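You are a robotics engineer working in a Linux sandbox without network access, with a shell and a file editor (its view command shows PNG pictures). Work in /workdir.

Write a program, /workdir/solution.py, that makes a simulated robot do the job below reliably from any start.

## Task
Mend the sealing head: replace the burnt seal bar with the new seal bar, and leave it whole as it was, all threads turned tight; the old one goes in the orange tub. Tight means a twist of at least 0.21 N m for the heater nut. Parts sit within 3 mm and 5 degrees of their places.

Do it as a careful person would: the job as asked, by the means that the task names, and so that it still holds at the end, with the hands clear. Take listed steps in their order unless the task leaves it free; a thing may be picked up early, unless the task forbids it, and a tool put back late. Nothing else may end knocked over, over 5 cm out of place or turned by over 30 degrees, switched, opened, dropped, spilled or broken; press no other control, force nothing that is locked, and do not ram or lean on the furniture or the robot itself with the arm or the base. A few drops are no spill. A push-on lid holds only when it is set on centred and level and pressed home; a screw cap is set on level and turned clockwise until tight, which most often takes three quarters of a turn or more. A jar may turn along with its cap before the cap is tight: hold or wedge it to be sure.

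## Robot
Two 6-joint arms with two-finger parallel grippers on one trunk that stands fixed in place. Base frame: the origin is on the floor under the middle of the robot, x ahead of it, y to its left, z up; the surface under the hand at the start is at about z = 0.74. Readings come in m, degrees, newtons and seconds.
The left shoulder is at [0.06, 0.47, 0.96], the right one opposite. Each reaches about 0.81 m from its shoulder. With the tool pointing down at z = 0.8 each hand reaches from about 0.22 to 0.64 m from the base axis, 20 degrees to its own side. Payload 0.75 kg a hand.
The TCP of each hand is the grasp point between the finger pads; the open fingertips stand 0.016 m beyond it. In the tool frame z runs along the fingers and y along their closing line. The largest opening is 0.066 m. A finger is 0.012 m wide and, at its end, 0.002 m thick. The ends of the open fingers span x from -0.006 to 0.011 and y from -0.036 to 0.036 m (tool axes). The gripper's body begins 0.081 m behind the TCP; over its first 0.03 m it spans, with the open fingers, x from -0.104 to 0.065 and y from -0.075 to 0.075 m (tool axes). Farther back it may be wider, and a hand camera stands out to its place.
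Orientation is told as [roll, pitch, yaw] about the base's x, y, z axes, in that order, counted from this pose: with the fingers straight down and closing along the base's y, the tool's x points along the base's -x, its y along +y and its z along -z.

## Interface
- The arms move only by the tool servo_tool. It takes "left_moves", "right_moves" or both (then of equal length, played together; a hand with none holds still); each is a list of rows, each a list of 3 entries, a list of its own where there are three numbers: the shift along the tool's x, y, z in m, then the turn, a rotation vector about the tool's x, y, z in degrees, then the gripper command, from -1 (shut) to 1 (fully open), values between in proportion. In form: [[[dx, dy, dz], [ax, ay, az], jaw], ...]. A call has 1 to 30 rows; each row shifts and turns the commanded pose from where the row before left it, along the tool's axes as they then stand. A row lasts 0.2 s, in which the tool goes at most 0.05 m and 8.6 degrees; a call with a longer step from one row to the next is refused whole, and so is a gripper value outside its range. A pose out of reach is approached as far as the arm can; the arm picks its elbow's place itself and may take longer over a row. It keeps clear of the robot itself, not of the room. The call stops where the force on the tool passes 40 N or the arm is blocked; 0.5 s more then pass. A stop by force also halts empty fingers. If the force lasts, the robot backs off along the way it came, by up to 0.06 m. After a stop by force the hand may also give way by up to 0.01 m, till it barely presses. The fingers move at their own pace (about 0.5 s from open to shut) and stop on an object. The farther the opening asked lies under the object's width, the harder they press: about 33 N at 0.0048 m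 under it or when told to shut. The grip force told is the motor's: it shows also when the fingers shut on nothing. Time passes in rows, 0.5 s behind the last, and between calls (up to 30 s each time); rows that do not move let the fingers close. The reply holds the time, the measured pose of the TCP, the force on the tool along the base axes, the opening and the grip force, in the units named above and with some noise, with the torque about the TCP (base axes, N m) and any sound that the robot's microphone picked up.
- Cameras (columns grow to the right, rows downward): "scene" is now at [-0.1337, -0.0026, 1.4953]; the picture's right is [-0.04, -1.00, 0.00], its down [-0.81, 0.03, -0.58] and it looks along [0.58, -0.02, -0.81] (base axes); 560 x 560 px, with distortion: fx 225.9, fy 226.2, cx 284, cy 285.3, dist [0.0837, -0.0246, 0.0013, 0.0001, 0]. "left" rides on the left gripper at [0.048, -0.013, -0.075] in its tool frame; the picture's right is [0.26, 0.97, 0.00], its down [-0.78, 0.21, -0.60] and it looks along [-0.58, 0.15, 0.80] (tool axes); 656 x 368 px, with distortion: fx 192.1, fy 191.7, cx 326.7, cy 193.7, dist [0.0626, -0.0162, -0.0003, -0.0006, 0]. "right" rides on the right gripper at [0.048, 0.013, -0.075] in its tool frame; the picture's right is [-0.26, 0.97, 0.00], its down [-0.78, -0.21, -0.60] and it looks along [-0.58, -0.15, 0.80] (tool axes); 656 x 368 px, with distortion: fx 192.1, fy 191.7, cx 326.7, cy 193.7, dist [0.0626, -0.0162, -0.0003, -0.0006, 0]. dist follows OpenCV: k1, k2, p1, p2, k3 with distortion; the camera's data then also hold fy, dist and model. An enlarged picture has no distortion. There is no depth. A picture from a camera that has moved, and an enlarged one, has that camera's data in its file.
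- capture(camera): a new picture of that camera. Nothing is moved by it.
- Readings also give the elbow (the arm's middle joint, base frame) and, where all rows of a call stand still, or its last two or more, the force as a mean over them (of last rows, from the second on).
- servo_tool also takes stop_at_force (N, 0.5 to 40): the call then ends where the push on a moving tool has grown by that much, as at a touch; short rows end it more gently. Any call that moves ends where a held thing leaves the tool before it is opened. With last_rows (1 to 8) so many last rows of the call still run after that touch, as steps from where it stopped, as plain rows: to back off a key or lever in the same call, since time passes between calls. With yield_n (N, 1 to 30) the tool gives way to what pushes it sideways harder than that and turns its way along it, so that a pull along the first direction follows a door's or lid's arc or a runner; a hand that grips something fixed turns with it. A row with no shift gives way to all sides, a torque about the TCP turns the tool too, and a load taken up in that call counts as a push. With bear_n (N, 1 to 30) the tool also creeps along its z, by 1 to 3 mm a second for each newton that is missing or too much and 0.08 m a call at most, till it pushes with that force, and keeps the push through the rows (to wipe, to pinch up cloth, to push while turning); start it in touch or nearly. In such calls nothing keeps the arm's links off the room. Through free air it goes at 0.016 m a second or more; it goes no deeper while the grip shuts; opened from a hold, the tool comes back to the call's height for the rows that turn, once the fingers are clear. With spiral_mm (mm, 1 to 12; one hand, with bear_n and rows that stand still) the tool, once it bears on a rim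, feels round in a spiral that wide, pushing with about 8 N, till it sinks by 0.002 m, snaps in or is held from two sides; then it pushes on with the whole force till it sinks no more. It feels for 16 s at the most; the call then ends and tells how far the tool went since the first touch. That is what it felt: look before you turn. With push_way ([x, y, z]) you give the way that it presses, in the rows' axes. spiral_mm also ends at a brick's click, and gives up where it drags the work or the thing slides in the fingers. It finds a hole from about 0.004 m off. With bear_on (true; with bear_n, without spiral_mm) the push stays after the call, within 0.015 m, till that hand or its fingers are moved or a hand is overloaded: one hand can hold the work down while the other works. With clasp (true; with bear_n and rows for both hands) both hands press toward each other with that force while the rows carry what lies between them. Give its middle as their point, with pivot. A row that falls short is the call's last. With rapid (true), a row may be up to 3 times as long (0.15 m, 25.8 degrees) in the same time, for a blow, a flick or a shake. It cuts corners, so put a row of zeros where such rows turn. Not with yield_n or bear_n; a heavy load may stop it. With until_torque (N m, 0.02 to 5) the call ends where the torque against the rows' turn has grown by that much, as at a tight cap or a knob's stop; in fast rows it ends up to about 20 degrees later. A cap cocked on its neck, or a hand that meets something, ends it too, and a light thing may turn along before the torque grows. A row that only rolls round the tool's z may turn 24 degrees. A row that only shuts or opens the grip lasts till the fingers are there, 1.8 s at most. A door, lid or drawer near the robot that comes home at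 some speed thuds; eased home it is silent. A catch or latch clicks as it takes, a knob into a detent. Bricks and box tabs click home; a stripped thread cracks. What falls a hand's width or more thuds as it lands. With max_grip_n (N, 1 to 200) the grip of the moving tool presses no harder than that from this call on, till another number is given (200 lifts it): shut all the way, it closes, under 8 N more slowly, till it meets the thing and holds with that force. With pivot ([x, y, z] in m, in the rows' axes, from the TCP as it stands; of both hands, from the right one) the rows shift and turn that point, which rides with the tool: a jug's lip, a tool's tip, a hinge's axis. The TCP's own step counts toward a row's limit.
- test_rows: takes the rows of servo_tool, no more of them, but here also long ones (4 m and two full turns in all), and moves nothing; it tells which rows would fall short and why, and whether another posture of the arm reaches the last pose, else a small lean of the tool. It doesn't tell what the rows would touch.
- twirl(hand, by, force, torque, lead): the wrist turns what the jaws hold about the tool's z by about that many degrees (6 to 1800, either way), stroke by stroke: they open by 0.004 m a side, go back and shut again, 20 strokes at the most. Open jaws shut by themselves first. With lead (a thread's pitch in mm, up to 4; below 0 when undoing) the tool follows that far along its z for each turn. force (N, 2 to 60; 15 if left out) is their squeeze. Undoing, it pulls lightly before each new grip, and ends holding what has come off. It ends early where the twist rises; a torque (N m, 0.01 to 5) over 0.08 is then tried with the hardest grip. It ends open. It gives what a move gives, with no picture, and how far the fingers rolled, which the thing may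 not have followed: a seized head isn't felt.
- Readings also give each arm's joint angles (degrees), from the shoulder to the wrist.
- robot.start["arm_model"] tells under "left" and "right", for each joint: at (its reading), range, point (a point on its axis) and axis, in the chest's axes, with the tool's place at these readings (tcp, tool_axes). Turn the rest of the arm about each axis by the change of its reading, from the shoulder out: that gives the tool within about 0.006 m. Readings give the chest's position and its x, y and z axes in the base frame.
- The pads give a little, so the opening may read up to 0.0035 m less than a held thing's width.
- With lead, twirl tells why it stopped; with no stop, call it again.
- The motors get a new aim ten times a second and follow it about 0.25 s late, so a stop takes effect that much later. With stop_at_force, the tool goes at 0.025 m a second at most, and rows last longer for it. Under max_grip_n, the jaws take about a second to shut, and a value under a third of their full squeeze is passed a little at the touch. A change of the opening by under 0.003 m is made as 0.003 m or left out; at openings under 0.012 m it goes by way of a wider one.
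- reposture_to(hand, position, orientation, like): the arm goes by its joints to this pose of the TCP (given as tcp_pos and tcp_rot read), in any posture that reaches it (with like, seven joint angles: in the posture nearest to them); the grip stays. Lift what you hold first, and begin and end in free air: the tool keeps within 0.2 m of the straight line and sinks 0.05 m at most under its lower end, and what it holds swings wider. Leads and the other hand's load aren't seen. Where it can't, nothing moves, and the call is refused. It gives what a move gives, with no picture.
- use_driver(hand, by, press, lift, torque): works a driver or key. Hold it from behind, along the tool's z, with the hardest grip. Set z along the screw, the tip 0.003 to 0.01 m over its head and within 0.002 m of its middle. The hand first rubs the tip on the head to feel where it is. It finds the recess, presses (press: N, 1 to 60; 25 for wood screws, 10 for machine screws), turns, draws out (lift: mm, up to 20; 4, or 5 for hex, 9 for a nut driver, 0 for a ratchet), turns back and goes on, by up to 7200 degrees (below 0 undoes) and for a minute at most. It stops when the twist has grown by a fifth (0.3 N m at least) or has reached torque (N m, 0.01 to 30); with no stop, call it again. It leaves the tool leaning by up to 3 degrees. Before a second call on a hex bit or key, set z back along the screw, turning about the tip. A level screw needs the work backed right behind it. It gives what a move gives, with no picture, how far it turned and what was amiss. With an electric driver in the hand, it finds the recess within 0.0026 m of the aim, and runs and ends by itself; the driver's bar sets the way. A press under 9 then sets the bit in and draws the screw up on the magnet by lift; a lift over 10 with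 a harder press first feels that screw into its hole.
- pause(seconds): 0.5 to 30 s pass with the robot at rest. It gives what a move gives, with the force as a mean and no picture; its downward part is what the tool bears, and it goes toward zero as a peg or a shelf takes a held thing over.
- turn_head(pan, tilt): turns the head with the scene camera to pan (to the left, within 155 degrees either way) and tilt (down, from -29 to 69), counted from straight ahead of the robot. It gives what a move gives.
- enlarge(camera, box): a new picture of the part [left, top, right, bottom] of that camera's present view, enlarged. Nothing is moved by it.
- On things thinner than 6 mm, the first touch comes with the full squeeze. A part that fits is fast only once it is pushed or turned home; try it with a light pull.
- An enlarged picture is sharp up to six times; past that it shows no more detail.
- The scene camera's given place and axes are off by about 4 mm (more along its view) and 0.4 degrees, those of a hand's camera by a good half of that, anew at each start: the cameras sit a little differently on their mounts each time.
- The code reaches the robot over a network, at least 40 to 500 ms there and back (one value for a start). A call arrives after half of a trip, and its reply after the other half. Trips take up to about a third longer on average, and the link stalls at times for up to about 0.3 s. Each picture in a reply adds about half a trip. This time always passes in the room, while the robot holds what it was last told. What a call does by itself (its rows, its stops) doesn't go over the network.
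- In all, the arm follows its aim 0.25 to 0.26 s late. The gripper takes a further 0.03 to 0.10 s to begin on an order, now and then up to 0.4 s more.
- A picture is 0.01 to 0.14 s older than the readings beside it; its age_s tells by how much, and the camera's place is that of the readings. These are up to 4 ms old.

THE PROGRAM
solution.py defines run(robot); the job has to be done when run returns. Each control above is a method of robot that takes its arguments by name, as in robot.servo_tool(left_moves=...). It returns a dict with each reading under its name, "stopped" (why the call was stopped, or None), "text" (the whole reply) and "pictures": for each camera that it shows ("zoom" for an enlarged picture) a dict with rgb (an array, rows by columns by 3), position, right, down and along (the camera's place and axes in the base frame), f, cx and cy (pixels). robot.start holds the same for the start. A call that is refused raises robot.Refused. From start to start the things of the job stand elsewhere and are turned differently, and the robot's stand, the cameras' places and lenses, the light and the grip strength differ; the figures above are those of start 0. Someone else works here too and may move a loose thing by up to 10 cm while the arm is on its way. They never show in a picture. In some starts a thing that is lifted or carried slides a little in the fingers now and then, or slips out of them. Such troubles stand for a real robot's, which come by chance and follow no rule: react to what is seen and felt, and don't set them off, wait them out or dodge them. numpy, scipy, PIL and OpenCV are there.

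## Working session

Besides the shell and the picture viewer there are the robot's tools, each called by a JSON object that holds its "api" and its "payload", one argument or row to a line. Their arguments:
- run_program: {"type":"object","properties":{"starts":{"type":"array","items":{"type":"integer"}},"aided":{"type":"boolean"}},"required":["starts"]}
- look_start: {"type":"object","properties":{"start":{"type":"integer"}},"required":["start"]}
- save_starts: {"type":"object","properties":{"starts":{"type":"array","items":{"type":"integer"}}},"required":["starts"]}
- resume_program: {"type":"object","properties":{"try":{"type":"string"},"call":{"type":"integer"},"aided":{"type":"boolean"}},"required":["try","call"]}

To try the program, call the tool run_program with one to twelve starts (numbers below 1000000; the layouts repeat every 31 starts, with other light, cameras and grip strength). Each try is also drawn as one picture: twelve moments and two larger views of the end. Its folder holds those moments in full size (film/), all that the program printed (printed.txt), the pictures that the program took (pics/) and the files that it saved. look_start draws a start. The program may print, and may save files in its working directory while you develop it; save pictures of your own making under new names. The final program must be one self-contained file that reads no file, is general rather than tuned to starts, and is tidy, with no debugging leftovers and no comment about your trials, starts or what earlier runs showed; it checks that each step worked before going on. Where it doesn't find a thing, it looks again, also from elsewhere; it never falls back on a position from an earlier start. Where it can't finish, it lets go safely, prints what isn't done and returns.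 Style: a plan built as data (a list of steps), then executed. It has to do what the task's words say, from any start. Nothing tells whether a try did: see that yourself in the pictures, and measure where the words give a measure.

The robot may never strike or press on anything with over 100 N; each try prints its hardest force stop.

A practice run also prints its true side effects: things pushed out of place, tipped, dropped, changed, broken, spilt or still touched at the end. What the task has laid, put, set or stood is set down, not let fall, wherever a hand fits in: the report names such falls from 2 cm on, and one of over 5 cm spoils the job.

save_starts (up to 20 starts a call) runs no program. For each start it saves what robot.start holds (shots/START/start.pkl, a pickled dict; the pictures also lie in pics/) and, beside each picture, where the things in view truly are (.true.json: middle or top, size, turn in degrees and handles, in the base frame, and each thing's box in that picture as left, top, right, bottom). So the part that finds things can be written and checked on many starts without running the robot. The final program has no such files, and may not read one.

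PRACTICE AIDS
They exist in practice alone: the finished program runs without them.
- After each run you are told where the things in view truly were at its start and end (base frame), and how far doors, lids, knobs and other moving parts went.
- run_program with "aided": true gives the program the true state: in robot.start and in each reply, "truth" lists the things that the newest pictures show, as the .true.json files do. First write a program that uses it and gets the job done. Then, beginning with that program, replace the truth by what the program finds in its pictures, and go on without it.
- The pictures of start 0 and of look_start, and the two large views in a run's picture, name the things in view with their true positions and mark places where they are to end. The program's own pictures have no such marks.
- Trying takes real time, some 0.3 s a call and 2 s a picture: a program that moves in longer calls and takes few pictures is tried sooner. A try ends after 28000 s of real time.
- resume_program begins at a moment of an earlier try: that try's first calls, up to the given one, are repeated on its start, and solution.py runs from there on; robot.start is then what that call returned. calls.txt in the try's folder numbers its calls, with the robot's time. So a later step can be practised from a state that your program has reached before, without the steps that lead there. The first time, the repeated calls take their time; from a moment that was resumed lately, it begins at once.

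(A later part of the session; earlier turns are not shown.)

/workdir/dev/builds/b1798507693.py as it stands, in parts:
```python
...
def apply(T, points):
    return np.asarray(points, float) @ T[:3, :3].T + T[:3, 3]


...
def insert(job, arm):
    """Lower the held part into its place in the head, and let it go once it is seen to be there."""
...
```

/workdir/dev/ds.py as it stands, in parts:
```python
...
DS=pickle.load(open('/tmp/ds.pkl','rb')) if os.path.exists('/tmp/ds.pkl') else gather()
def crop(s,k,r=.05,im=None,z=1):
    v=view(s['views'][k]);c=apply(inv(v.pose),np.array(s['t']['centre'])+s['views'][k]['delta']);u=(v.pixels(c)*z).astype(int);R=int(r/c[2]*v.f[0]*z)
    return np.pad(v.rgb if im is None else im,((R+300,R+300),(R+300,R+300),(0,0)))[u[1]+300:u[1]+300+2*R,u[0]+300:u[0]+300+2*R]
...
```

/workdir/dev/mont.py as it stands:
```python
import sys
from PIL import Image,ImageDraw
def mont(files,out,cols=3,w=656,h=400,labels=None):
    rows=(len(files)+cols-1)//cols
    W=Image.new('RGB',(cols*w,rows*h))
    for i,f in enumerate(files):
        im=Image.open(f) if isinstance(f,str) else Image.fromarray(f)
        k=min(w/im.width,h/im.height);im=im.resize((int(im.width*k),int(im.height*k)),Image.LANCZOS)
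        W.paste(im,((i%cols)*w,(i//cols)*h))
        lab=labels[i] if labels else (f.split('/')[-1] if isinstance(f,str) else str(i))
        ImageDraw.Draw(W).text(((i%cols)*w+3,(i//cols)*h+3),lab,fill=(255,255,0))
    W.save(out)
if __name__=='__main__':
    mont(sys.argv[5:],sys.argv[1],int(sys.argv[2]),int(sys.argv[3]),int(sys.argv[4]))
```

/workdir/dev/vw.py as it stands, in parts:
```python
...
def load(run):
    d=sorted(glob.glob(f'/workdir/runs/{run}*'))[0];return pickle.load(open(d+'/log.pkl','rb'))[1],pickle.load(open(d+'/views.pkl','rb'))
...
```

```bash
cd /workdir; cat dev/x_col.py; cat > /tmp/q.py <<'E'
import sys;sys.path.insert(0,'/workdir/dev')
from ds import *
for i,s in enumerate(DS):
    t=s['t'];c=np.array(t['centre']);h=inv(s['head']);p=apply(h,c)*1000
    print(i,s['id'],s['name'][:9],s['kind'],'z %.0f'%((c[2]-.74)*1000),'tilt %.0f yaw %.0f'%(t['tilt'],t['yaw']),'in head',p[:2].round(), 'xy',c[:2].round(2))
print(DS[0].keys(),DS[0]['t'],DS[0]['views'][0].keys())
E
python3 /tmp/q.py
```

```text
SAMPLES=[];XC=[]
def raw(v): return dict(rgb=v.rgb,pose=v.pose,f=v.f,centre=v.centre,screens=[s.points for s in v.screens])
def scene(job):
    for arm in job.arms.values(): job.stand_back(arm)
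    return [raw(job.enlarge("scene",job.lens,box(0.29,(y-0.2,y+0.2),(TABLE,TABLE+0.05))+[0.46,0,0],4)) for y in Survey.STRIPS]
def true_of(job,part):
    ts=job.robot.truth[NAMES[part.name]]
    if part.thread:
        other=job.things['right nut' if part.name=='left nut' else 'left nut']
        ref=job.seat(other)[:3,3] if other.fitted else other.last
        ts=[t for t in ts if norm(np.array(t['centre'])-ref)>.028]
    return ts[0] if ts else None
def delta(job): return np.r_[job.head.pose[:2,3]-job.robot.truth['head carrier'][0]['centre'][:2],0]
def crude(job,part):
    for k in range(3):
        t=true_of(job,part)
        if t is None or t['centre'][2]<.7: return None
        c=np.array(t['centre'])+delta(job)*(1 if k!=1 else .3)
        T=level(c[0],c[1],c[2]-part.height/2,t['yaw']*DEG+(np.pi/2 if part.thread and k==1 else 0));arm=job.nearest_arm(T)
        job.make_way_for(arm);G=grasp_for(arm,[T],part.grip+.001)
        arm.opening=.055
        try:
            arm.move(raised(T@G,max(.05,TABLE+.125-T[2,3]-part.grip)));arm.move(T@G,.01,free=False);arm.grip(0)
            arm.move(at_height(arm.pose(),TABLE+.125),.02)
        except Trouble: arm.opening=.055;job.stand_back(arm);continue
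        if arm.width()>.012: return arm
def collect(job,part,kinds):
    rng=np.random.default_rng(int(abs(job.head.pose[0,3])*1e7)+len(SAMPLES))
    if not XC: job.survey();XC.append(job.chart)
    for kind in kinds:
        before=scene(job);t0=true_of(job,part);was=part.fitted;arm=None
        try:
            if part.fitted:
                arm=job.nearest_arm(job.seat(part));pick_from_head(job,arm,part)
            else: arm=crude(job,part)
            if arm is None: print('DROP no pick',part.name);break
            if kind=='table':
                ch=XC[0];P=ch.points;reach=norm(P[...,:2]-arm.chain.shoulder[:2])
                ok=(ch.room>max(.06,part.length+.02))&(reach>.33)&(reach<.52)&(norm(P[...,:2]-job.head.pose[:2,3])>.16)&(ch.distances(ch.top)>.11)
                for o in job.things.values():
                    if o is not part and hasattr(o,'last'): ok&=norm(P[...,:2]-o.last[:2])>o.length+part.length+.03
                if not ok.any(): ok=(ch.room>.04)&(reach<.55)
                x,y,_=P[ok][rng.integers(ok.sum())];b=np.arctan2(y-arm.chain.shoulder[1],x-arm.chain.shoulder[0])
                T=grip_on(level(x,y,TABLE,b+rng.uniform(-1.6,1.6)),.075)
                arm.move(at_height(T,TABLE+.125));arm.move(T@pose(R=turn([rng.choice([-1,1])*rng.uniform(.1,.85),rng.uniform(-.6,.4),0])))
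            else:
                sx=np.sign((inv(job.head.pose)@pose(arm.chain.shoulder))[0,3])
                T=grip_on(job.head.pose@level(sx*rng.uniform(.0,.095),rng.uniform(-.05,.05),0,rng.uniform(-.6,.6)),.117)
                T=min((T,T@level(0,0,0,np.pi)),key=lambda T:abs(arm.chain.posture(T)[5]));arm.move(T)
        except Trouble as e: print('  trouble',e);arm=arm or job.nearest_arm(job.head.pose)
        at=arm.pose()[:3,3];arm.grip(.055);arm.load=None;part.fitted=False;part.rise=0;part.pose=part.before=None
        job.call('pause',seconds=1.5)
        after=scene(job);t=true_of(job,part)
        print('DROP',part.name,kind,(at*1000).round(),t and ([round(c*1000) for c in t['centre']],t['yaw'],t['tilt']))
        if t is None or t['centre'][2]<.7: part.last=np.zeros(3);break
        part.last=np.array(t['centre']);c=part.last+delta(job)+np.r_[rng.normal(0,.005,2),0]
        spot=level(c[0],c[1],TABLE);arm=job.nearest_arm(spot);job.make_way_for(arm);arm.opening=.066
        b=np.arctan2(c[1]-arm.chain.shoulder[1],c[0]-arm.chain.shoulder[0]);views=[]
        try:
            for k,(a,h,dx) in enumerate([(90,.135,-.02),(90,.12,.06),(0,.12,.06),(-90,.12,.06),(-90,max(.115*job.near_head(c[:2]),.06),0)]):
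                arm.move(grip_on(spot@level(0,0,0,b+a*DEG),h)@pose((dx,0,0)),.045)
                if k==1 and job.near_head(c[:2]):
                    with suppress(Trouble): job.look_at_head(arm,WIDE)
                views.append(dict(raw(job.picture(arm,[level(c[0],c[1],c[2]-.01,y) for y in(0,1.57)],part.solids,WIDE)),head=job.head.pose,delta=delta(job)))
        except Trouble as e: print('  trouble',e)
        SAMPLES.append(dict(at=at,name=part.name,kind=kind,before=before,after=after,views=views,t0=t0,t=true_of(job,part),was=was,head=job.head.pose,tub=job.tub.pose,delta=delta(job),
            fitted=[n for n,o in job.things.items() if o.fitted],truth=dict(job.robot.truth)))
        pickle.dump(SAMPLES,open('samples.pkl','wb'))
    job.charted=False
def col(*kinds): return lambda job,part:collect(job,part,kinds)
def safe(f):
    def g(job,part):
        try: f(job,part)
        except Trouble as e:
            print('  trouble',e)
            for arm in job.arms.values(): arm.load=None;arm.grip(.06)
    return g
PLAN[4:]=[('c',safe(col('table')),'left nut'),('c',safe(col('table','table','table')),'new bar'),PLAN[5],
  ('c',safe(col('table','table')),'right nut'),('c',safe(col('head','head','table','table')),'heater block'),('c',safe(col('head','table')),'burnt bar'),('c',safe(col('head','head','head','table')),'new bar')]
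0 14:136 left nut table z 23 tilt 90 yaw 128 in head [-295. -185.] xy [0.33 0.34]
1 14:163 left nut head z 37 tilt 90 yaw 43 in head [-71. -25.] xy [0.36 0.07]
2 15:135 left nut table z 23 tilt 90 yaw -3 in head [-349.   92.] xy [0.44 0.34]
3 15:162 left nut head z 37 tilt 90 yaw -68 in head [-76.  19.] xy [0.36 0.07]
4 15:196 left nut table z 17 tilt 0 yaw -143 in head [-365.   75.] xy [0.42 0.36]
5 15:227 left nut table z 17 tilt 0 yaw 151 in head [-270.  138.] xy [0.48 0.27]
6 15:254 left nut head z 31 tilt 0 yaw 81 in head [-81.  37.] xy [0.38 0.08]
7 15:283 left nut table z 23 tilt 90 yaw 120 in head [-370.   19.] xy [0.37 0.37]
8 18:126 left nut table z 17 tilt 0 yaw 41 in head [-335. -103.] xy [0.44 0.34]
9 18:153 left nut head z 13 tilt 46 yaw 49 in head [  6. 271.] xy [ 0.57 -0.15]
10 18:181 left nut table z 15 tilt 90 yaw -161 in head [ 25. 134.] xy [ 0.45 -0.09]
11 18:210 left nut table z 9 tilt 180 yaw -81 in head [312. 346.] xy [ 0.48 -0.45]
12 18:237 left nut head z 15 tilt 90 yaw -44 in head [104. -24.] xy [ 0.28 -0.08]
13 20:130 left nut table z 17 tilt 180 yaw -54 in head [-378.  -65.] xy [0.4 0.4]
14 20:157 left nut head z 9 tilt 180 yaw -121 in head [ -75. -159.] xy [0.2  0.16]
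15 21:132 left nut table z 13 tilt 46 yaw -142 in head [-93. 168.] xy [ 0.46 -0.15]
16 23:128 left nut table z 17 tilt 0 yaw -28 in head [-239.  189.] xy [0.51 0.27]
17 23:155 left nut head z 9 tilt 180 yaw 85 in head [-234.  -27.] xy [0.29 0.24]
18 23:183 left nut table z 17 tilt 0 yaw -83 in head [-230.  176.] xy [0.49 0.26]
19 23:211 left nut table z 17 tilt 0 yaw -33 in head [-301.  212.] xy [0.52 0.33]
20 24:123 left nut table z 17 tilt 0 yaw 56 in head [-305. -123.] xy [0.37 0.32]
21 24:150 left nut head z 15 tilt 90 yaw -114 in head [-70.  65.] xy [0.43 0.04]
22 24:179 left nut table z 17 tilt 0 yaw 11 in head [-293.  -26.] xy [0.45 0.28]
23 24:207 left nut table z 17 tilt 0 yaw -12 in head [-331. -106.] xy [0.39 0.34]
24 24:234 left nut head z 76 tilt 24 yaw -90 in head [-33.  -6.] xy [0.35 0.03]
25 24:263 left nut table z 17 tilt 0 yaw 48 in head [-343. -112.] xy [0.39 0.36]
26 4:127 left nut table z 21 tilt 46 yaw 123 in head [-381.  -21.] xy [0.48 0.35]
27 36:132 left nut table z 21 tilt 46 yaw -123 in head [-287.    5.] xy [0.37 0.26]
28 36:160 new bar table z 18 tilt 0 yaw -90 in head [-403.   27.] xy [0.41 0.37]
29 36:188 new bar table z 12 tilt 90 yaw 60 in head [-173.  124.] xy [0.46 0.12]
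30 36:216 new bar table z 20 tilt 90 yaw -156 in head [-377.   23.] xy [0.4  0.35]
31 36:337 right nut table z 9 tilt 180 yaw 11 in head [393. 262.] xy [ 0.48 -0.45]
32 36:365 right nut table z 9 tilt 180 yaw 49 in head [152. 167.] xy [ 0.44 -0.2 ]
33 36:404 heater bl head z 35 tilt 0 yaw -146 in head [73. 34.] xy [ 0.31 -0.1 ]
34 36:437 heater bl head z 37 tilt 97 yaw -32 in head [31. 69.] xy [ 0.36 -0.06]
35 36:466 heater bl table z 15 tilt 90 yaw 18 in head [219. 282.] xy [ 0.53 -0.29]
36 36:494 heater bl table z 13 tilt 180 yaw 63 in head [352. 366.] xy [ 0.59 -0.44]
37 36:530 burnt bar head z 38 tilt 136 yaw -101 in head [-7. 26.] xy [ 0.32 -0.02]
38 36:559 burnt bar table z 12 tilt 90 yaw -68 in head [203. 333.] xy [ 0.58 -0.29]
39 36:586 new bar head z 40 tilt 172 yaw 34 in head [-28.  18.] xy [0.33 0.01]
40 36:614 new bar head z 37 tilt 11 yaw -108 in head [12.  3.] xy [ 0.3  -0.03]
41 38:131 left nut table z 17 tilt 180 yaw -49 in head [-290.  103.] xy [0.42 0.3 ]
42 38:159 new bar table z 20 tilt 90 yaw 125 in head [-348.  228.] xy [0.53 0.37]
43 38:187 new bar table z 18 tilt 0 yaw -147 in head [-369.  234.] xy [0.54 0.39]
44 38:215 new bar table z 18 tilt 0 yaw -173 in head [-306.  223.] xy [0.53 0.33]
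45 39:137 left nut table z 17 tilt 0 yaw -48 in head [-238.  262.] xy [0.51 0.31]
46 39:165 new bar table z 18 tilt 0 yaw 54 in head [-146.  157.] xy [0.44 0.19]
47 39:193 new bar table z 18 tilt 0 yaw -126 in head [-165.  208.] xy [0.48 0.22]
48 39:221 new bar table z 18 tilt 0 yaw 144 in head [-181.  202.] xy [0.47 0.24]
49 45:133 left nut table z 17 tilt 0 yaw -45 in head [-309.  -27.] xy [0.45 0.29]
50 45:161 new bar table z 18 tilt 0 yaw -33 in head [-216.  -83.] xy [0.36 0.23]
51 45:189 new bar table z 20 tilt 90 yaw 62 in head [-289. -149.] xy [0.33 0.33]
52 45:217 new bar table z 18 tilt 180 yaw -9 in head [-294. -106.] xy [0.37 0.32]
53 45:332 right nut table z 9 tilt 180 yaw -104 in head [63. 95.] xy [ 0.4  -0.09]
54 45:361 right nut table z 9 tilt 180 yaw 90 in head [ 75. 221.] xy [ 0.5  -0.16]
55 45:397 heater bl head z 13 tilt 0 yaw -59 in head [-97.  77.] xy [0.45 0.06]
56 45:435 heater bl head z 15 tilt 90 yaw -91 in head [-76. 110.] xy [0.47 0.03]
57 45:464 heater bl table z 21 tilt 0 yaw -93 in head [-322.  -61.] xy [0.42 0.33]
58 45:492 heater bl table z 17 tilt 3 yaw 86 in head [-495.  -69.] xy [0.48 0.49]
59 45:526 burnt bar head z 37 tilt 99 yaw -152 in head [-33.  28.] xy [0.38 0.03]
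60 45:555 burnt bar table z 20 tilt 90 yaw -132 in head [-207.  -90.] xy [0.35 0.24]
61 45:582 new bar head z 38 tilt 180 yaw -96 in head [-12. -17.] xy [0.33 0.02]
62 45:610 new bar head z 34 tilt 90 yaw -98 in head [-59.  19.] xy [0.38 0.05]
63 45:652 new bar head z 12 tilt 90 yaw -128 in head [-37.  85.] xy [0.43 0.01]
64 45:681 new bar table z 20 tilt 90 yaw -98 in head [-321. -118.] xy [0.35 0.35]
65 46:124 left nut table z 17 tilt 180 yaw 163 in head [-348.  163.] xy [0.5  0.34]
66 46:152 new bar table z 20 tilt 90 yaw 22 in head [-401.   74.] xy [0.41 0.39]
67 46:180 new bar table z 20 tilt 90 yaw -70 in head [-271.  119.] xy [0.46 0.26]
68 46:208 new bar table z 18 tilt 180 yaw -77 in head [-257.  158.] xy [0.5  0.25]
69 46:323 right nut table z 15 tilt 90 yaw -134 in head [426. 211.] xy [ 0.56 -0.43]
70 46:351 right nut table z 9 tilt 0 yaw -136 in head [154. -10.] xy [ 0.34 -0.16]
71 46:387 heater bl head z 35 tilt 0 yaw -100 in head [ 67. -49.] xy [ 0.29 -0.07]
72 46:415 heater bl head z 13 tilt 0 yaw -63 in head [ 23. 138.] xy [ 0.48 -0.03]
73 46:444 heater bl table z 13 tilt 0 yaw 163 in head [450. 223.] xy [ 0.57 -0.45]
74 46:472 heater bl table z 13 tilt 0 yaw -92 in head [449. 256.] xy [ 0.6  -0.45]
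75 49:125 left nut table z 17 tilt 0 yaw -98 in head [-306.  -30.] xy [0.49 0.28]
76 49:153 new bar table z 18 tilt 0 yaw -3 in head [-209.  -49.] xy [0.42 0.2 ]
77 49:181 new bar table z 20 tilt 90 yaw 16 in head [-307. -120.] xy [0.41 0.32]
78 49:215 new bar table z 20 tilt 90 yaw 33 in head [-379.  -72.] xy [0.49 0.36]
79 49:326 right nut table z 15 tilt 90 yaw -166 in head [ 98. 152.] xy [ 0.44 -0.16]
80 54:133 left nut table z 17 tilt 0 yaw 19 in head [-285.  184.] xy [0.5  0.32]
81 54:161 new bar table z 20 tilt 90 yaw -60 in head [-295.  251.] xy [0.57 0.34]
82 54:189 new bar table z 20 tilt 90 yaw -75 in head [-306.  248.] xy [0.56 0.35]
83 54:217 new bar table z 20 tilt 90 yaw -1 in head [-308.  244.] xy [0.56 0.35]
84 54:332 right nut table z 15 tilt 90 yaw -116 in head [132.  46.] xy [ 0.41 -0.12]
85 55:125 left nut table z 23 tilt 90 yaw -36 in head [-327. -113.] xy [0.39 0.34]
86 55:181 new bar table z 18 tilt 180 yaw -173 in head [-361.  -12.] xy [0.49 0.32]
87 55:209 new bar table z 18 tilt 180 yaw 86 in head [-216.  -92.] xy [0.36 0.23]
88 55:323 right nut table z 9 tilt 0 yaw 172 in head [201. 330.] xy [ 0.56 -0.33]
89 55:351 right nut table z 9 tilt 180 yaw -61 in head [ 73. 167.] xy [ 0.46 -0.14]
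90 55:390 heater bl head z 13 tilt 180 yaw -131 in head [ 74. 126.] xy [ 0.43 -0.13]
91 55:430 heater bl head z 13 tilt 0 yaw -113 in head [ 64. 119.] xy [ 0.42 -0.12]
92 55:459 heater bl table z 13 tilt 0 yaw -99 in head [293. 352.] xy [ 0.54 -0.42]
93 55:487 heater bl table z 13 tilt 0 yaw -79 in head [222. 348.] xy [ 0.56 -0.36]
94 55:526 burnt bar head z 12 tilt 90 yaw 159 in head [ -36. -131.] xy [0.24 0.08]
95 55:555 burnt bar table z 20 tilt 90 yaw -113 in head [-351.  -45.] xy [0.45 0.33]
96 55:582 new bar head z 35 tilt 19 yaw 59 in head [-13. -29.] xy [0.33 0.02]
97 55:610 new bar head z 10 tilt 180 yaw 35 in head [-128.   89.] xy [0.49 0.07]
98 55:638 new bar head z 37 tilt 170 yaw 44 in head [-40.  32.] xy [0.39 0.02]
99 55:667 new bar table z 18 tilt 180 yaw 86 in head [-251. -110.] xy [0.35 0.27]
dict_keys(['name', 'kind', 'before', 'after', 'views', 't0', 't', 'was', 'head', 'tub', 'delta', 'fitted', 'truth', 'id']) {'name': 'heater nut', 'centre': [0.33, 0.34, 0.763], 'size': [0.029, 0.029, 0.018], 'yaw': 128.0, 'tilt': 90, 'foot_top_z': [0.745, 0.781]} dict_keys(['rgb', 'pose', 'f', 'centre', 'screens', 'head', 'delta'])
```

```bash
cd /workdir; cat dev/slips.py; ls runs | tail -50 | tr '\n' ' '; python3 dev/slips.py 2>&1 | tail -40; cat dev/mont.py dev/mk.py dev/mkx.py
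```

```text
import glob,pickle,sys,numpy as np
for d in sorted(glob.glob('/workdir/runs/0*')):
    if len(sys.argv)>1 and d.split('/')[-1]<sys.argv[1]: continue
    try: t=open(d+'/printed.txt').read()+open(d+'/calls.txt').read()
    except Exception: continue
    try: tr=open(d+'/trace.txt').read()
    except Exception: tr=''
    if not any(k in t+tr for k in('left the','slip','no longer','not between')): continue
    try: S,L=pickle.load(open(d+'/log.pkl','rb'))
    except Exception: continue
    for i,(n,kw,r) in enumerate(L):
        if isinstance(r,str) or not r.get('stopped') or 'force' in r['stopped'] or 'block' in r['stopped'] or 'torque' in r['stopped']: continue
        side='left' if 'left_moves' in kw else 'right';p=np.array(r[side+'_tcp_pos'])
        prev=next(x for a,b,x in L[:i][::-1] if not isinstance(x,str) and 'left_tcp_pos' in x)
        seen=[(t['name'],[round(c*1000) for c in t['centre']],t['tilt']) for a,b,x in L[i:i+8] if not isinstance(x,str) for t in x.get('truth',[]) if 'centre' in t and t['name'] not in('head carrier','leaflet','orange tub','repair kit board') and np.linalg.norm(np.array(t['centre'][:2])-p[:2])<.07]
        print(d.split('/')[-1],i+1,r['stopped'][:60],'from',(np.array(prev[side+'_tcp_pos'])*1000).round(),'at',(p*1000).round(),'rows',len(kw[side+'_moves']),'dt %.1f'%(r['time_s']-prev['time_s']),r.get('sound',''),seen[:3])
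029_start11 029_start12 029_start16 029_start19 029_start22 029_start25 029_start26 029_start27 029_start29 029_start30 029_start6 030_start1 030_start10 030_start16 030_start2 030_start27 030_start28 030_start29 030_start3 031_start16 032_start16 033_start16 034_start16 035_start16 036_start10 036_start2 036_start28 036_start3 037_start10 038_start10 039_start13 039_start25 039_start27 039_start29 040_start14 040_start15 040_start18 040_start20 040_start21 040_start23 040_start24 040_start4 041_start36 041_start38 041_start39 041_start45 041_start46 041_start49 041_start54 041_start55 015_start0 113 stopped in row 6 (right hand): the held thing left the tool; from [340. -30. 816.] at [322. -24. 816.] rows 14 dt 2.2  [('heater nut', [348, -36, 816], 0), ('heater nut', [348, -36, 816], 0), ('heater nut', [350, -44, 816], 0)]
029_start27 45 stopped in row 6 (left hand): the held thing left the tool;  from [404. 197. 806.] at [374. 236. 838.] rows 6 dt 2.9  []
029_start29 59 stopped in row 5 (left hand): the held thing left the tool;  from [468. 186. 808.] at [447. 213. 826.] rows 7 dt 2.4  [('new seal bar', [465, 176, 750], 0), ('new seal bar', [465, 176, 750], 0), ('new seal bar', [465, 176, 750], 0)]
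029_start29 78 stopped in row 9 (left hand): the held thing left the tool;  from [468. 174. 760.] at [469. 172. 794.] rows 11 dt 2.7  [('new seal bar', [466, 174, 750], 0), ('new seal bar', [466, 174, 750], 0), ('new seal bar', [466, 174, 750], 0)]
030_start10 582 stopped in row 1 (left hand): the held thing left the tool;  from [347.  61. 826.] at [345.  58. 826.] rows 1 dt 1.1  [('new seal bar', [357, -8, 773], 3), ('heater block', [357, -10, 797], 2), ('heater nut', [367, 43, 813], 0)]
030_start10 603 stopped in row 8 (left hand): the held thing left the tool;  from [369.  47. 826.] at [357.  44. 826.] rows 15 dt 2.4  [('new seal bar', [363, -7, 773], 3), ('heater block', [363, -9, 797], 2), ('heater nut', [377, 44, 813], 0)]
030_start10 629 stopped in row 8 (left hand): the held thing left the tool;  from [380.  48. 829.] at [370.  48. 829.] rows 15 dt 3.0  [('new seal bar', [371, -8, 774], 3), ('heater block', [370, -10, 797], 2), ('heater nut', [389, 41, 813], 0)]
030_start10 658 stopped in row 8 (left hand): the held thing left the tool;  from [392.  44. 827.] at [380.  39. 828.] rows 15 dt 2.6  [('new seal bar', [377, -9, 774], 3), ('heater block', [376, -11, 797], 2), ('heater nut', [399, 39, 813], 0)]
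030_start10 680 stopped in row 6 (left hand): the held thing left the tool;  from [403.  41. 831.] at [387.  28. 831.] rows 15 dt 2.5  [('new seal bar', [378, -9, 774], 3), ('heater block', [377, -11, 797], 2), ('heater nut', [400, 39, 813], 0)]
030_start10 703 stopped in row 8 (left hand): the held thing left the tool;  from [402.  42. 828.] at [396.  42. 828.] rows 15 dt 2.5  [('new seal bar', [388, -11, 774], 3), ('heater block', [386, -12, 797], 2), ('heater nut', [415, 34, 813], 0)]
030_start10 729 stopped in row 8 (left hand): the held thing left the tool;  from [419.  38. 829.] at [410.  35. 829.] rows 15 dt 2.7  [('new seal bar', [396, -14, 774], 3), ('heater block', [395, -15, 797], 2), ('heater nut', [428, 28, 813], 0)]
030_start16 23 stopped in row 3 (left hand): the held thing left the tool;  from [324.  -4. 824.] at [327. -13. 841.] rows 3 dt 2.1  [('heater block', [325, -9, 795], 0), ('heater nut', [297, 37, 809], 0), ('heater nut', [354, -55, 809], 0)]
030_start27 265 stopped in row 1 (right hand): the held thing left the tool; from [380.   1. 797.] at [381.   2. 802.] rows 14 dt 1.2  [('burnt seal bar', [378, 9, 773], 8), ('burnt seal bar', [378, 9, 773], 8), ('burnt seal bar', [378, 9, 773], 8)]
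030_start29 116 stopped in row 3 (left hand): the held thing left the tool;  from [447.  60. 843.] at [447.  59. 852.] rows 3 dt 1.6  [('heater block', [396, 41, 795], 0), ('heater nut', [446, 62, 816], 0), ('burnt seal bar', [396, 42, 772], 0)]
039_start13 222 stopped in row 6 (right hand): the held thing left the tool; from [334. -48. 853.] at [ 318. -150.  851.] rows 7 dt 3.2  []
039_start25 227 stopped in row 7 (right hand): the held thing left the tool; from [362. -43. 858.] at [ 356. -126.  856.] rows 11 dt 2.7  []
039_start27 385 stopped in row 5 (left hand): the held thing left the tool;  from [473. 371. 855.] at [440. 283. 856.] rows 17 dt 2.3  [('heater block', [455, 337, 761], 0), ('heater block', [455, 337, 761], 0), ('heater block', [455, 337, 761], 0)]
039_start27 798 stopped in row 11 (left hand): the held thing left the tool; from [418. 380. 764.] at [420. 378. 810.] rows 11 dt 3.7  [('heater block', [420, 381, 761], 0), ('heater block', [420, 381, 761], 0), ('heater block', [420, 381, 761], 0)]
039_start27 918 stopped in row 4 (left hand): the held thing left the tool;  from [430. 386. 810.] at [431. 386. 829.] rows 11 dt 2.2  [('heater block', [432, 387, 761], 0), ('heater block', [432, 387, 761], 0), ('heater block', [432, 387, 761], 0)]
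041_start45 325 stopped in row 5 (right hand): the held thing left the tool; from [312. -42. 852.] at [ 393. -123.  862.] rows 6 dt 2.8  [('heater nut', [395, -93, 749], 180), ('heater nut', [395, -93, 749], 180), ('heater nut', [395, -93, 749], 180)]
041_start45 417 stopped in row 7 (left hand): the held thing left the tool;  from [454.  71. 760.] at [455.  70. 865.] rows 7 dt 2.8  [('heater block', [465, 75, 753], 180), ('heater block', [466, 73, 753], 178), ('heater block', [466, 74, 753], 180)]
041_start49 200 stopped in row 6 (left hand): the held thing left the tool;  from [412. 322. 772.] at [412. 322. 864.] rows 6 dt 2.4  [('new seal bar', [405, 331, 760], 90), ('new seal bar', [405, 331, 760], 90), ('new seal bar', [405, 331, 760], 90)]
041_start55 410 stopped in row 6 (right hand): the held thing left the tool; from [ 430. -128.  768.] at [ 432. -128.  851.] rows 6 dt 2.2  [('heater block', [425, -117, 753], 180), ('heater nut', [465, -153, 749], 180), ('heater block', [429, -121, 753], 180)]
import sys
from PIL import Image,ImageDraw
def mont(files,out,cols=3,w=656,h=400,labels=None):
    rows=(len(files)+cols-1)//cols
    W=Image.new('RGB',(cols*w,rows*h))
    for i,f in enumerate(files):
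        im=Image.open(f) if isinstance(f,str) else Image.fromarray(f)
        k=min(w/im.width,h/im.height);im=im.resize((int(im.width*k),int(im.height*k)),Image.LANCZOS)
        W.paste(im,((i%cols)*w,(i//cols)*h))
        lab=labels[i] if labels else (f.split('/')[-1] if isinstance(f,str) else str(i))
        ImageDraw.Draw(W).text(((i%cols)*w+3,(i//cols)*h+3),lab,fill=(255,255,0))
    W.save(out)
if __name__=='__main__':
    mont(sys.argv[5:],sys.argv[1],int(sys.argv[2]),int(sys.argv[3]),int(sys.argv[4]))
import sys,glob,pickle,os,time
sys.path.insert(0,'/workdir/dev')
from hook import build
a=sys.argv[1:]+[None]*3
run=None if a[0] in(None,'-') else a[0];step=int(a[1] or 0);last=int(a[2] or 99)
os.makedirs('/workdir/dev/builds',exist_ok=True);f='/workdir/dev/builds/b%d.py'%time.time();open(f,'w').write(build())
open('/workdir/solution.py','w').write("""import sys;sys.path.insert(0,'/workdir/dev')
from hook import *
exec(compile(open(%r).read(),%r,'exec'))
run0=run
def run(robot): main(globals(),robot,%r,%d,%d)
"""%(f,f,run,step,last))
if run:
    d=sorted(glob.glob(f'/workdir/runs/{run}*'))[0];print('resume',d.split('/')[-1],'call',pickle.load(open(d+'/ck.pkl','rb'))[step][0])
"""mkx.py RUN STEP LAST extra.py : like mk.py, with extra code run after the build"""
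import sys,subprocess
print(subprocess.run(['python3','/workdir/dev/mk.py']+sys.argv[1:4],capture_output=True,text=True).stdout,end='')
s=open('/workdir/solution.py').read()
open('/workdir/solution.py','w').write(s.replace('run0=run\n',open(sys.argv[4]).read()+'\nrun0=run\n'))
```

```bash
cd /workdir; ls shots | tr '\n' ' '; cat > /tmp/q.py <<'E'
import sys;sys.path.insert(0,'/workdir/dev')
from ds import *
ims=[];L=[]
for n in (0,3,7,13,25,27,29,18):
    S=pickle.load(open(f'/workdir/shots/{n}/start.pkl','rb'));ims.append(S['pictures']['scene']['rgb'][150:400,90:480]);L.append(str(n))
mont(ims,'a.png',3,640,410,L)
E
python3 /tmp/q.py
```

```text
0 1 10 11 12 13 14 15 16 17 18 19 2 20 21 22 23 24 25 26 27 28 29 3 30 4 5 6 7 8 9 
```

View /workdir/dev/a.png

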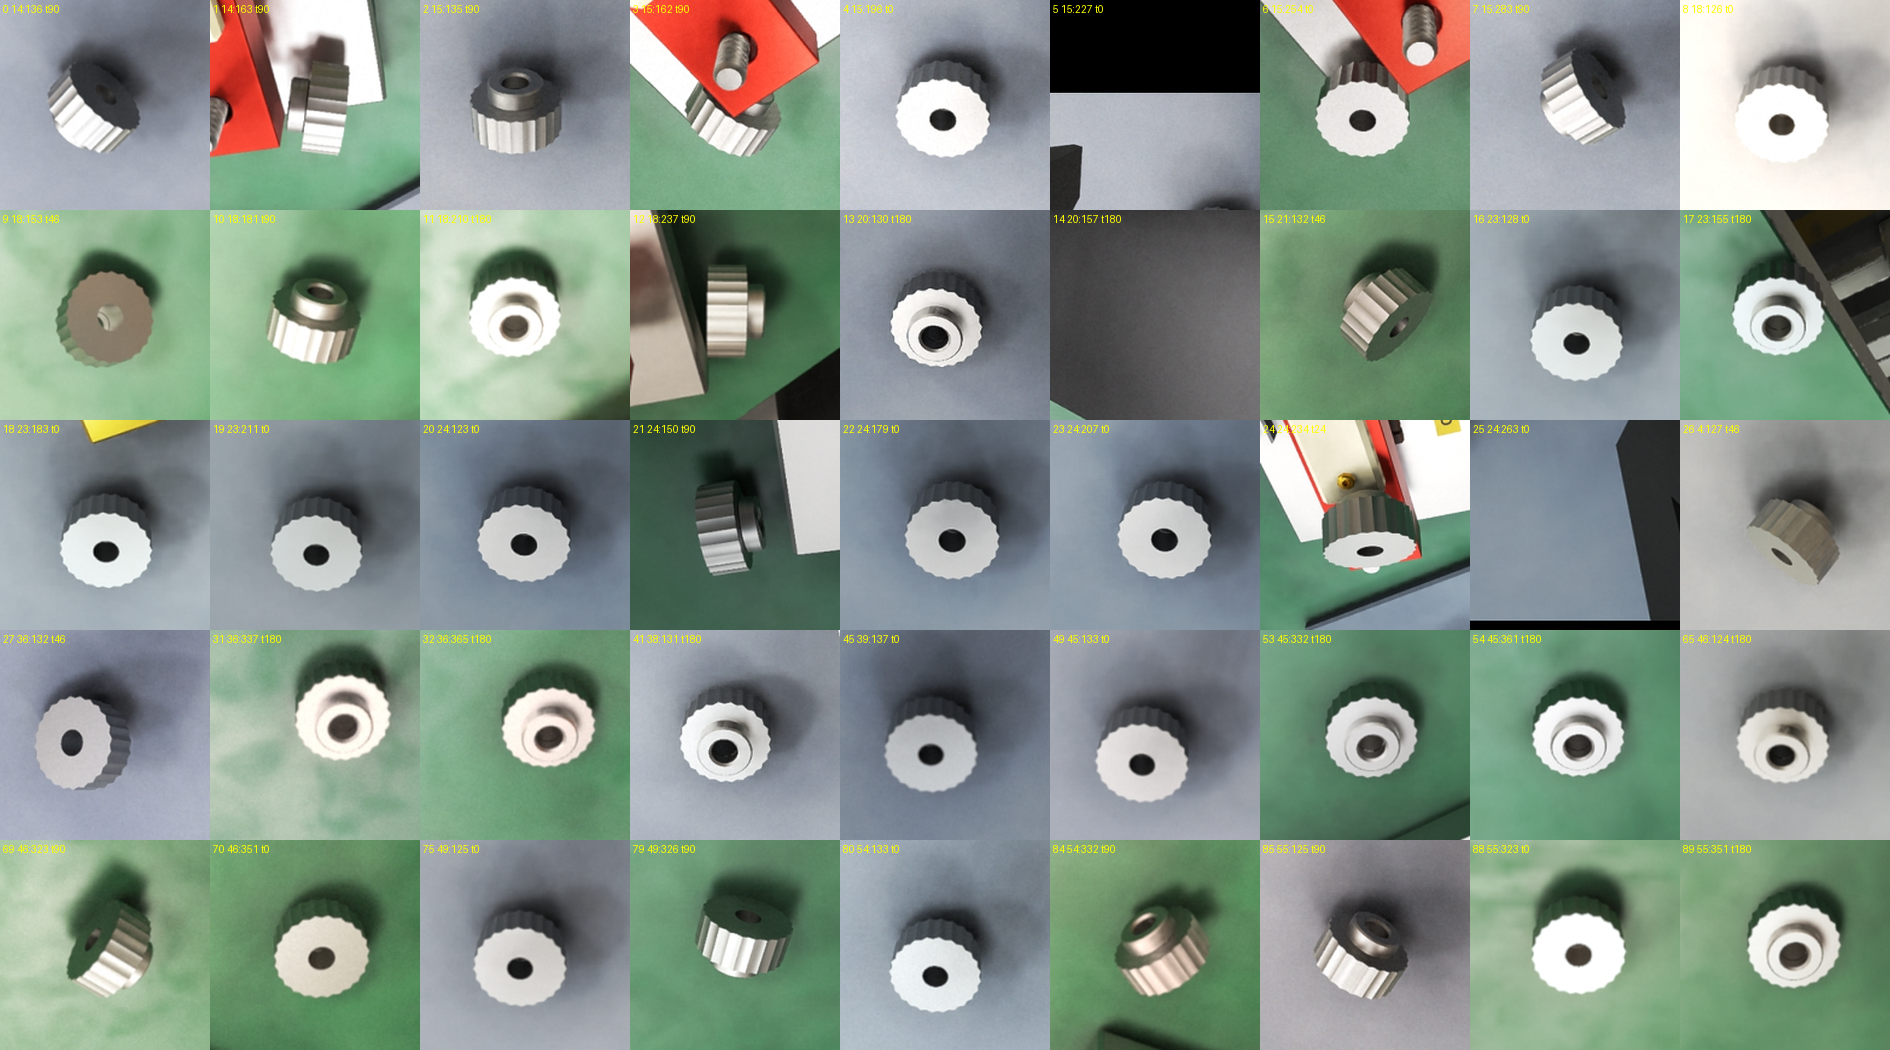

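```bash
cd /workdir; ls *.png; mv a.png dev/c.png
```

```text
a.png
```

View /workdir/dev/c.png

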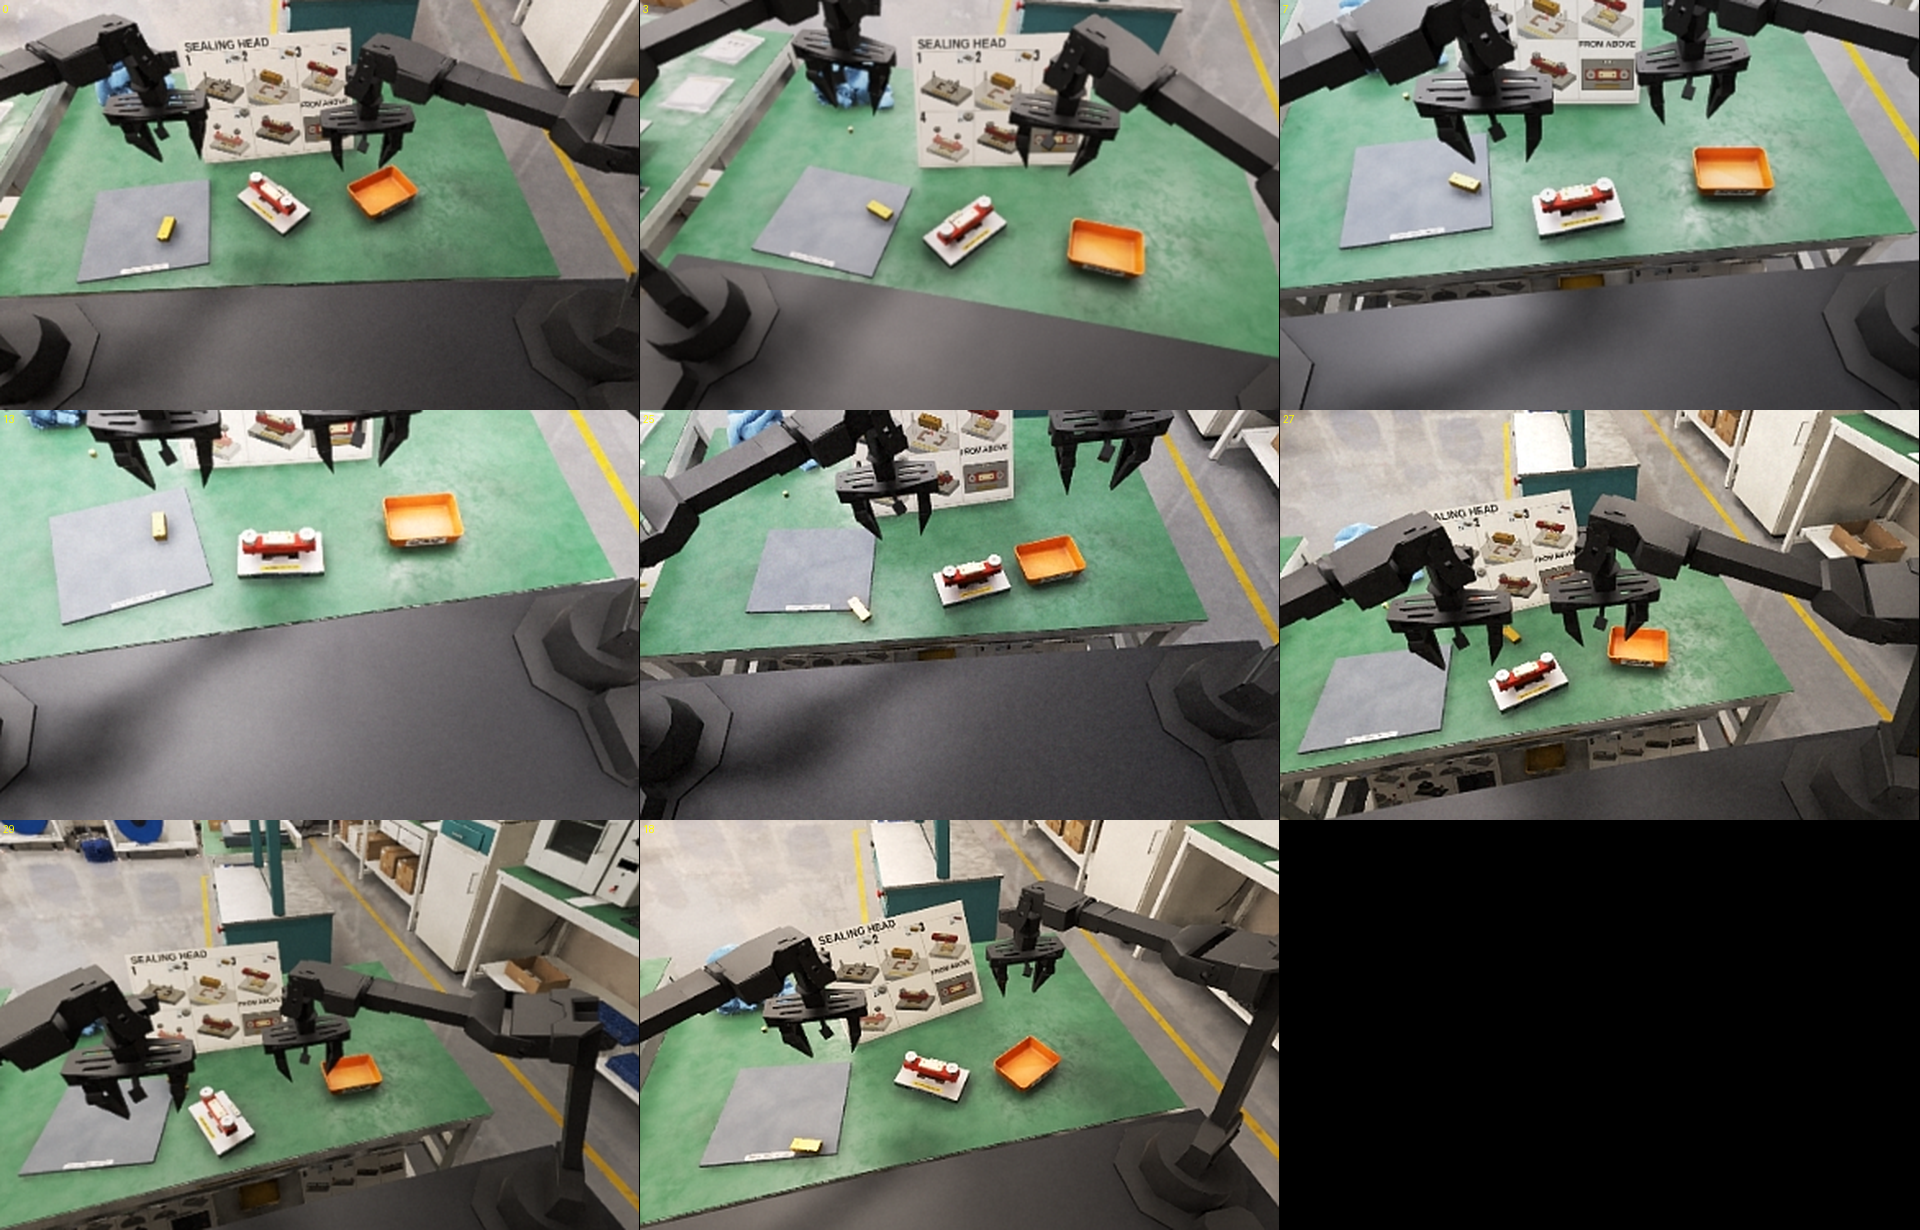

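```bash
cd /workdir/dev; cat > /tmp/q.py <<'E'
import sys;sys.path.insert(0,'/workdir/dev')
from ds import *
ims=[];L=[]
for i in (29,30,51,52,68,87,97,38,60,94):
    for k in (1,3,4):
        ims.append(crop(DS[i],k,.042));L.append('%d v%d t%d'%(i,k,DS[i]['t']['tilt']))
mont(ims,'a.png',6,310,310,L)
ims=[];L=[]
for i in (33,34,35,36,56,58,71,90):
    for k in (0,1,3):
        ims.append(crop(DS[i],k,.085));L.append('%d v%d t%d'%(i,k,DS[i]['t']['tilt']))
mont(ims,'b.png',6,320,320,L)
E
python3 /tmp/q.py
```

```text
(no output)
```

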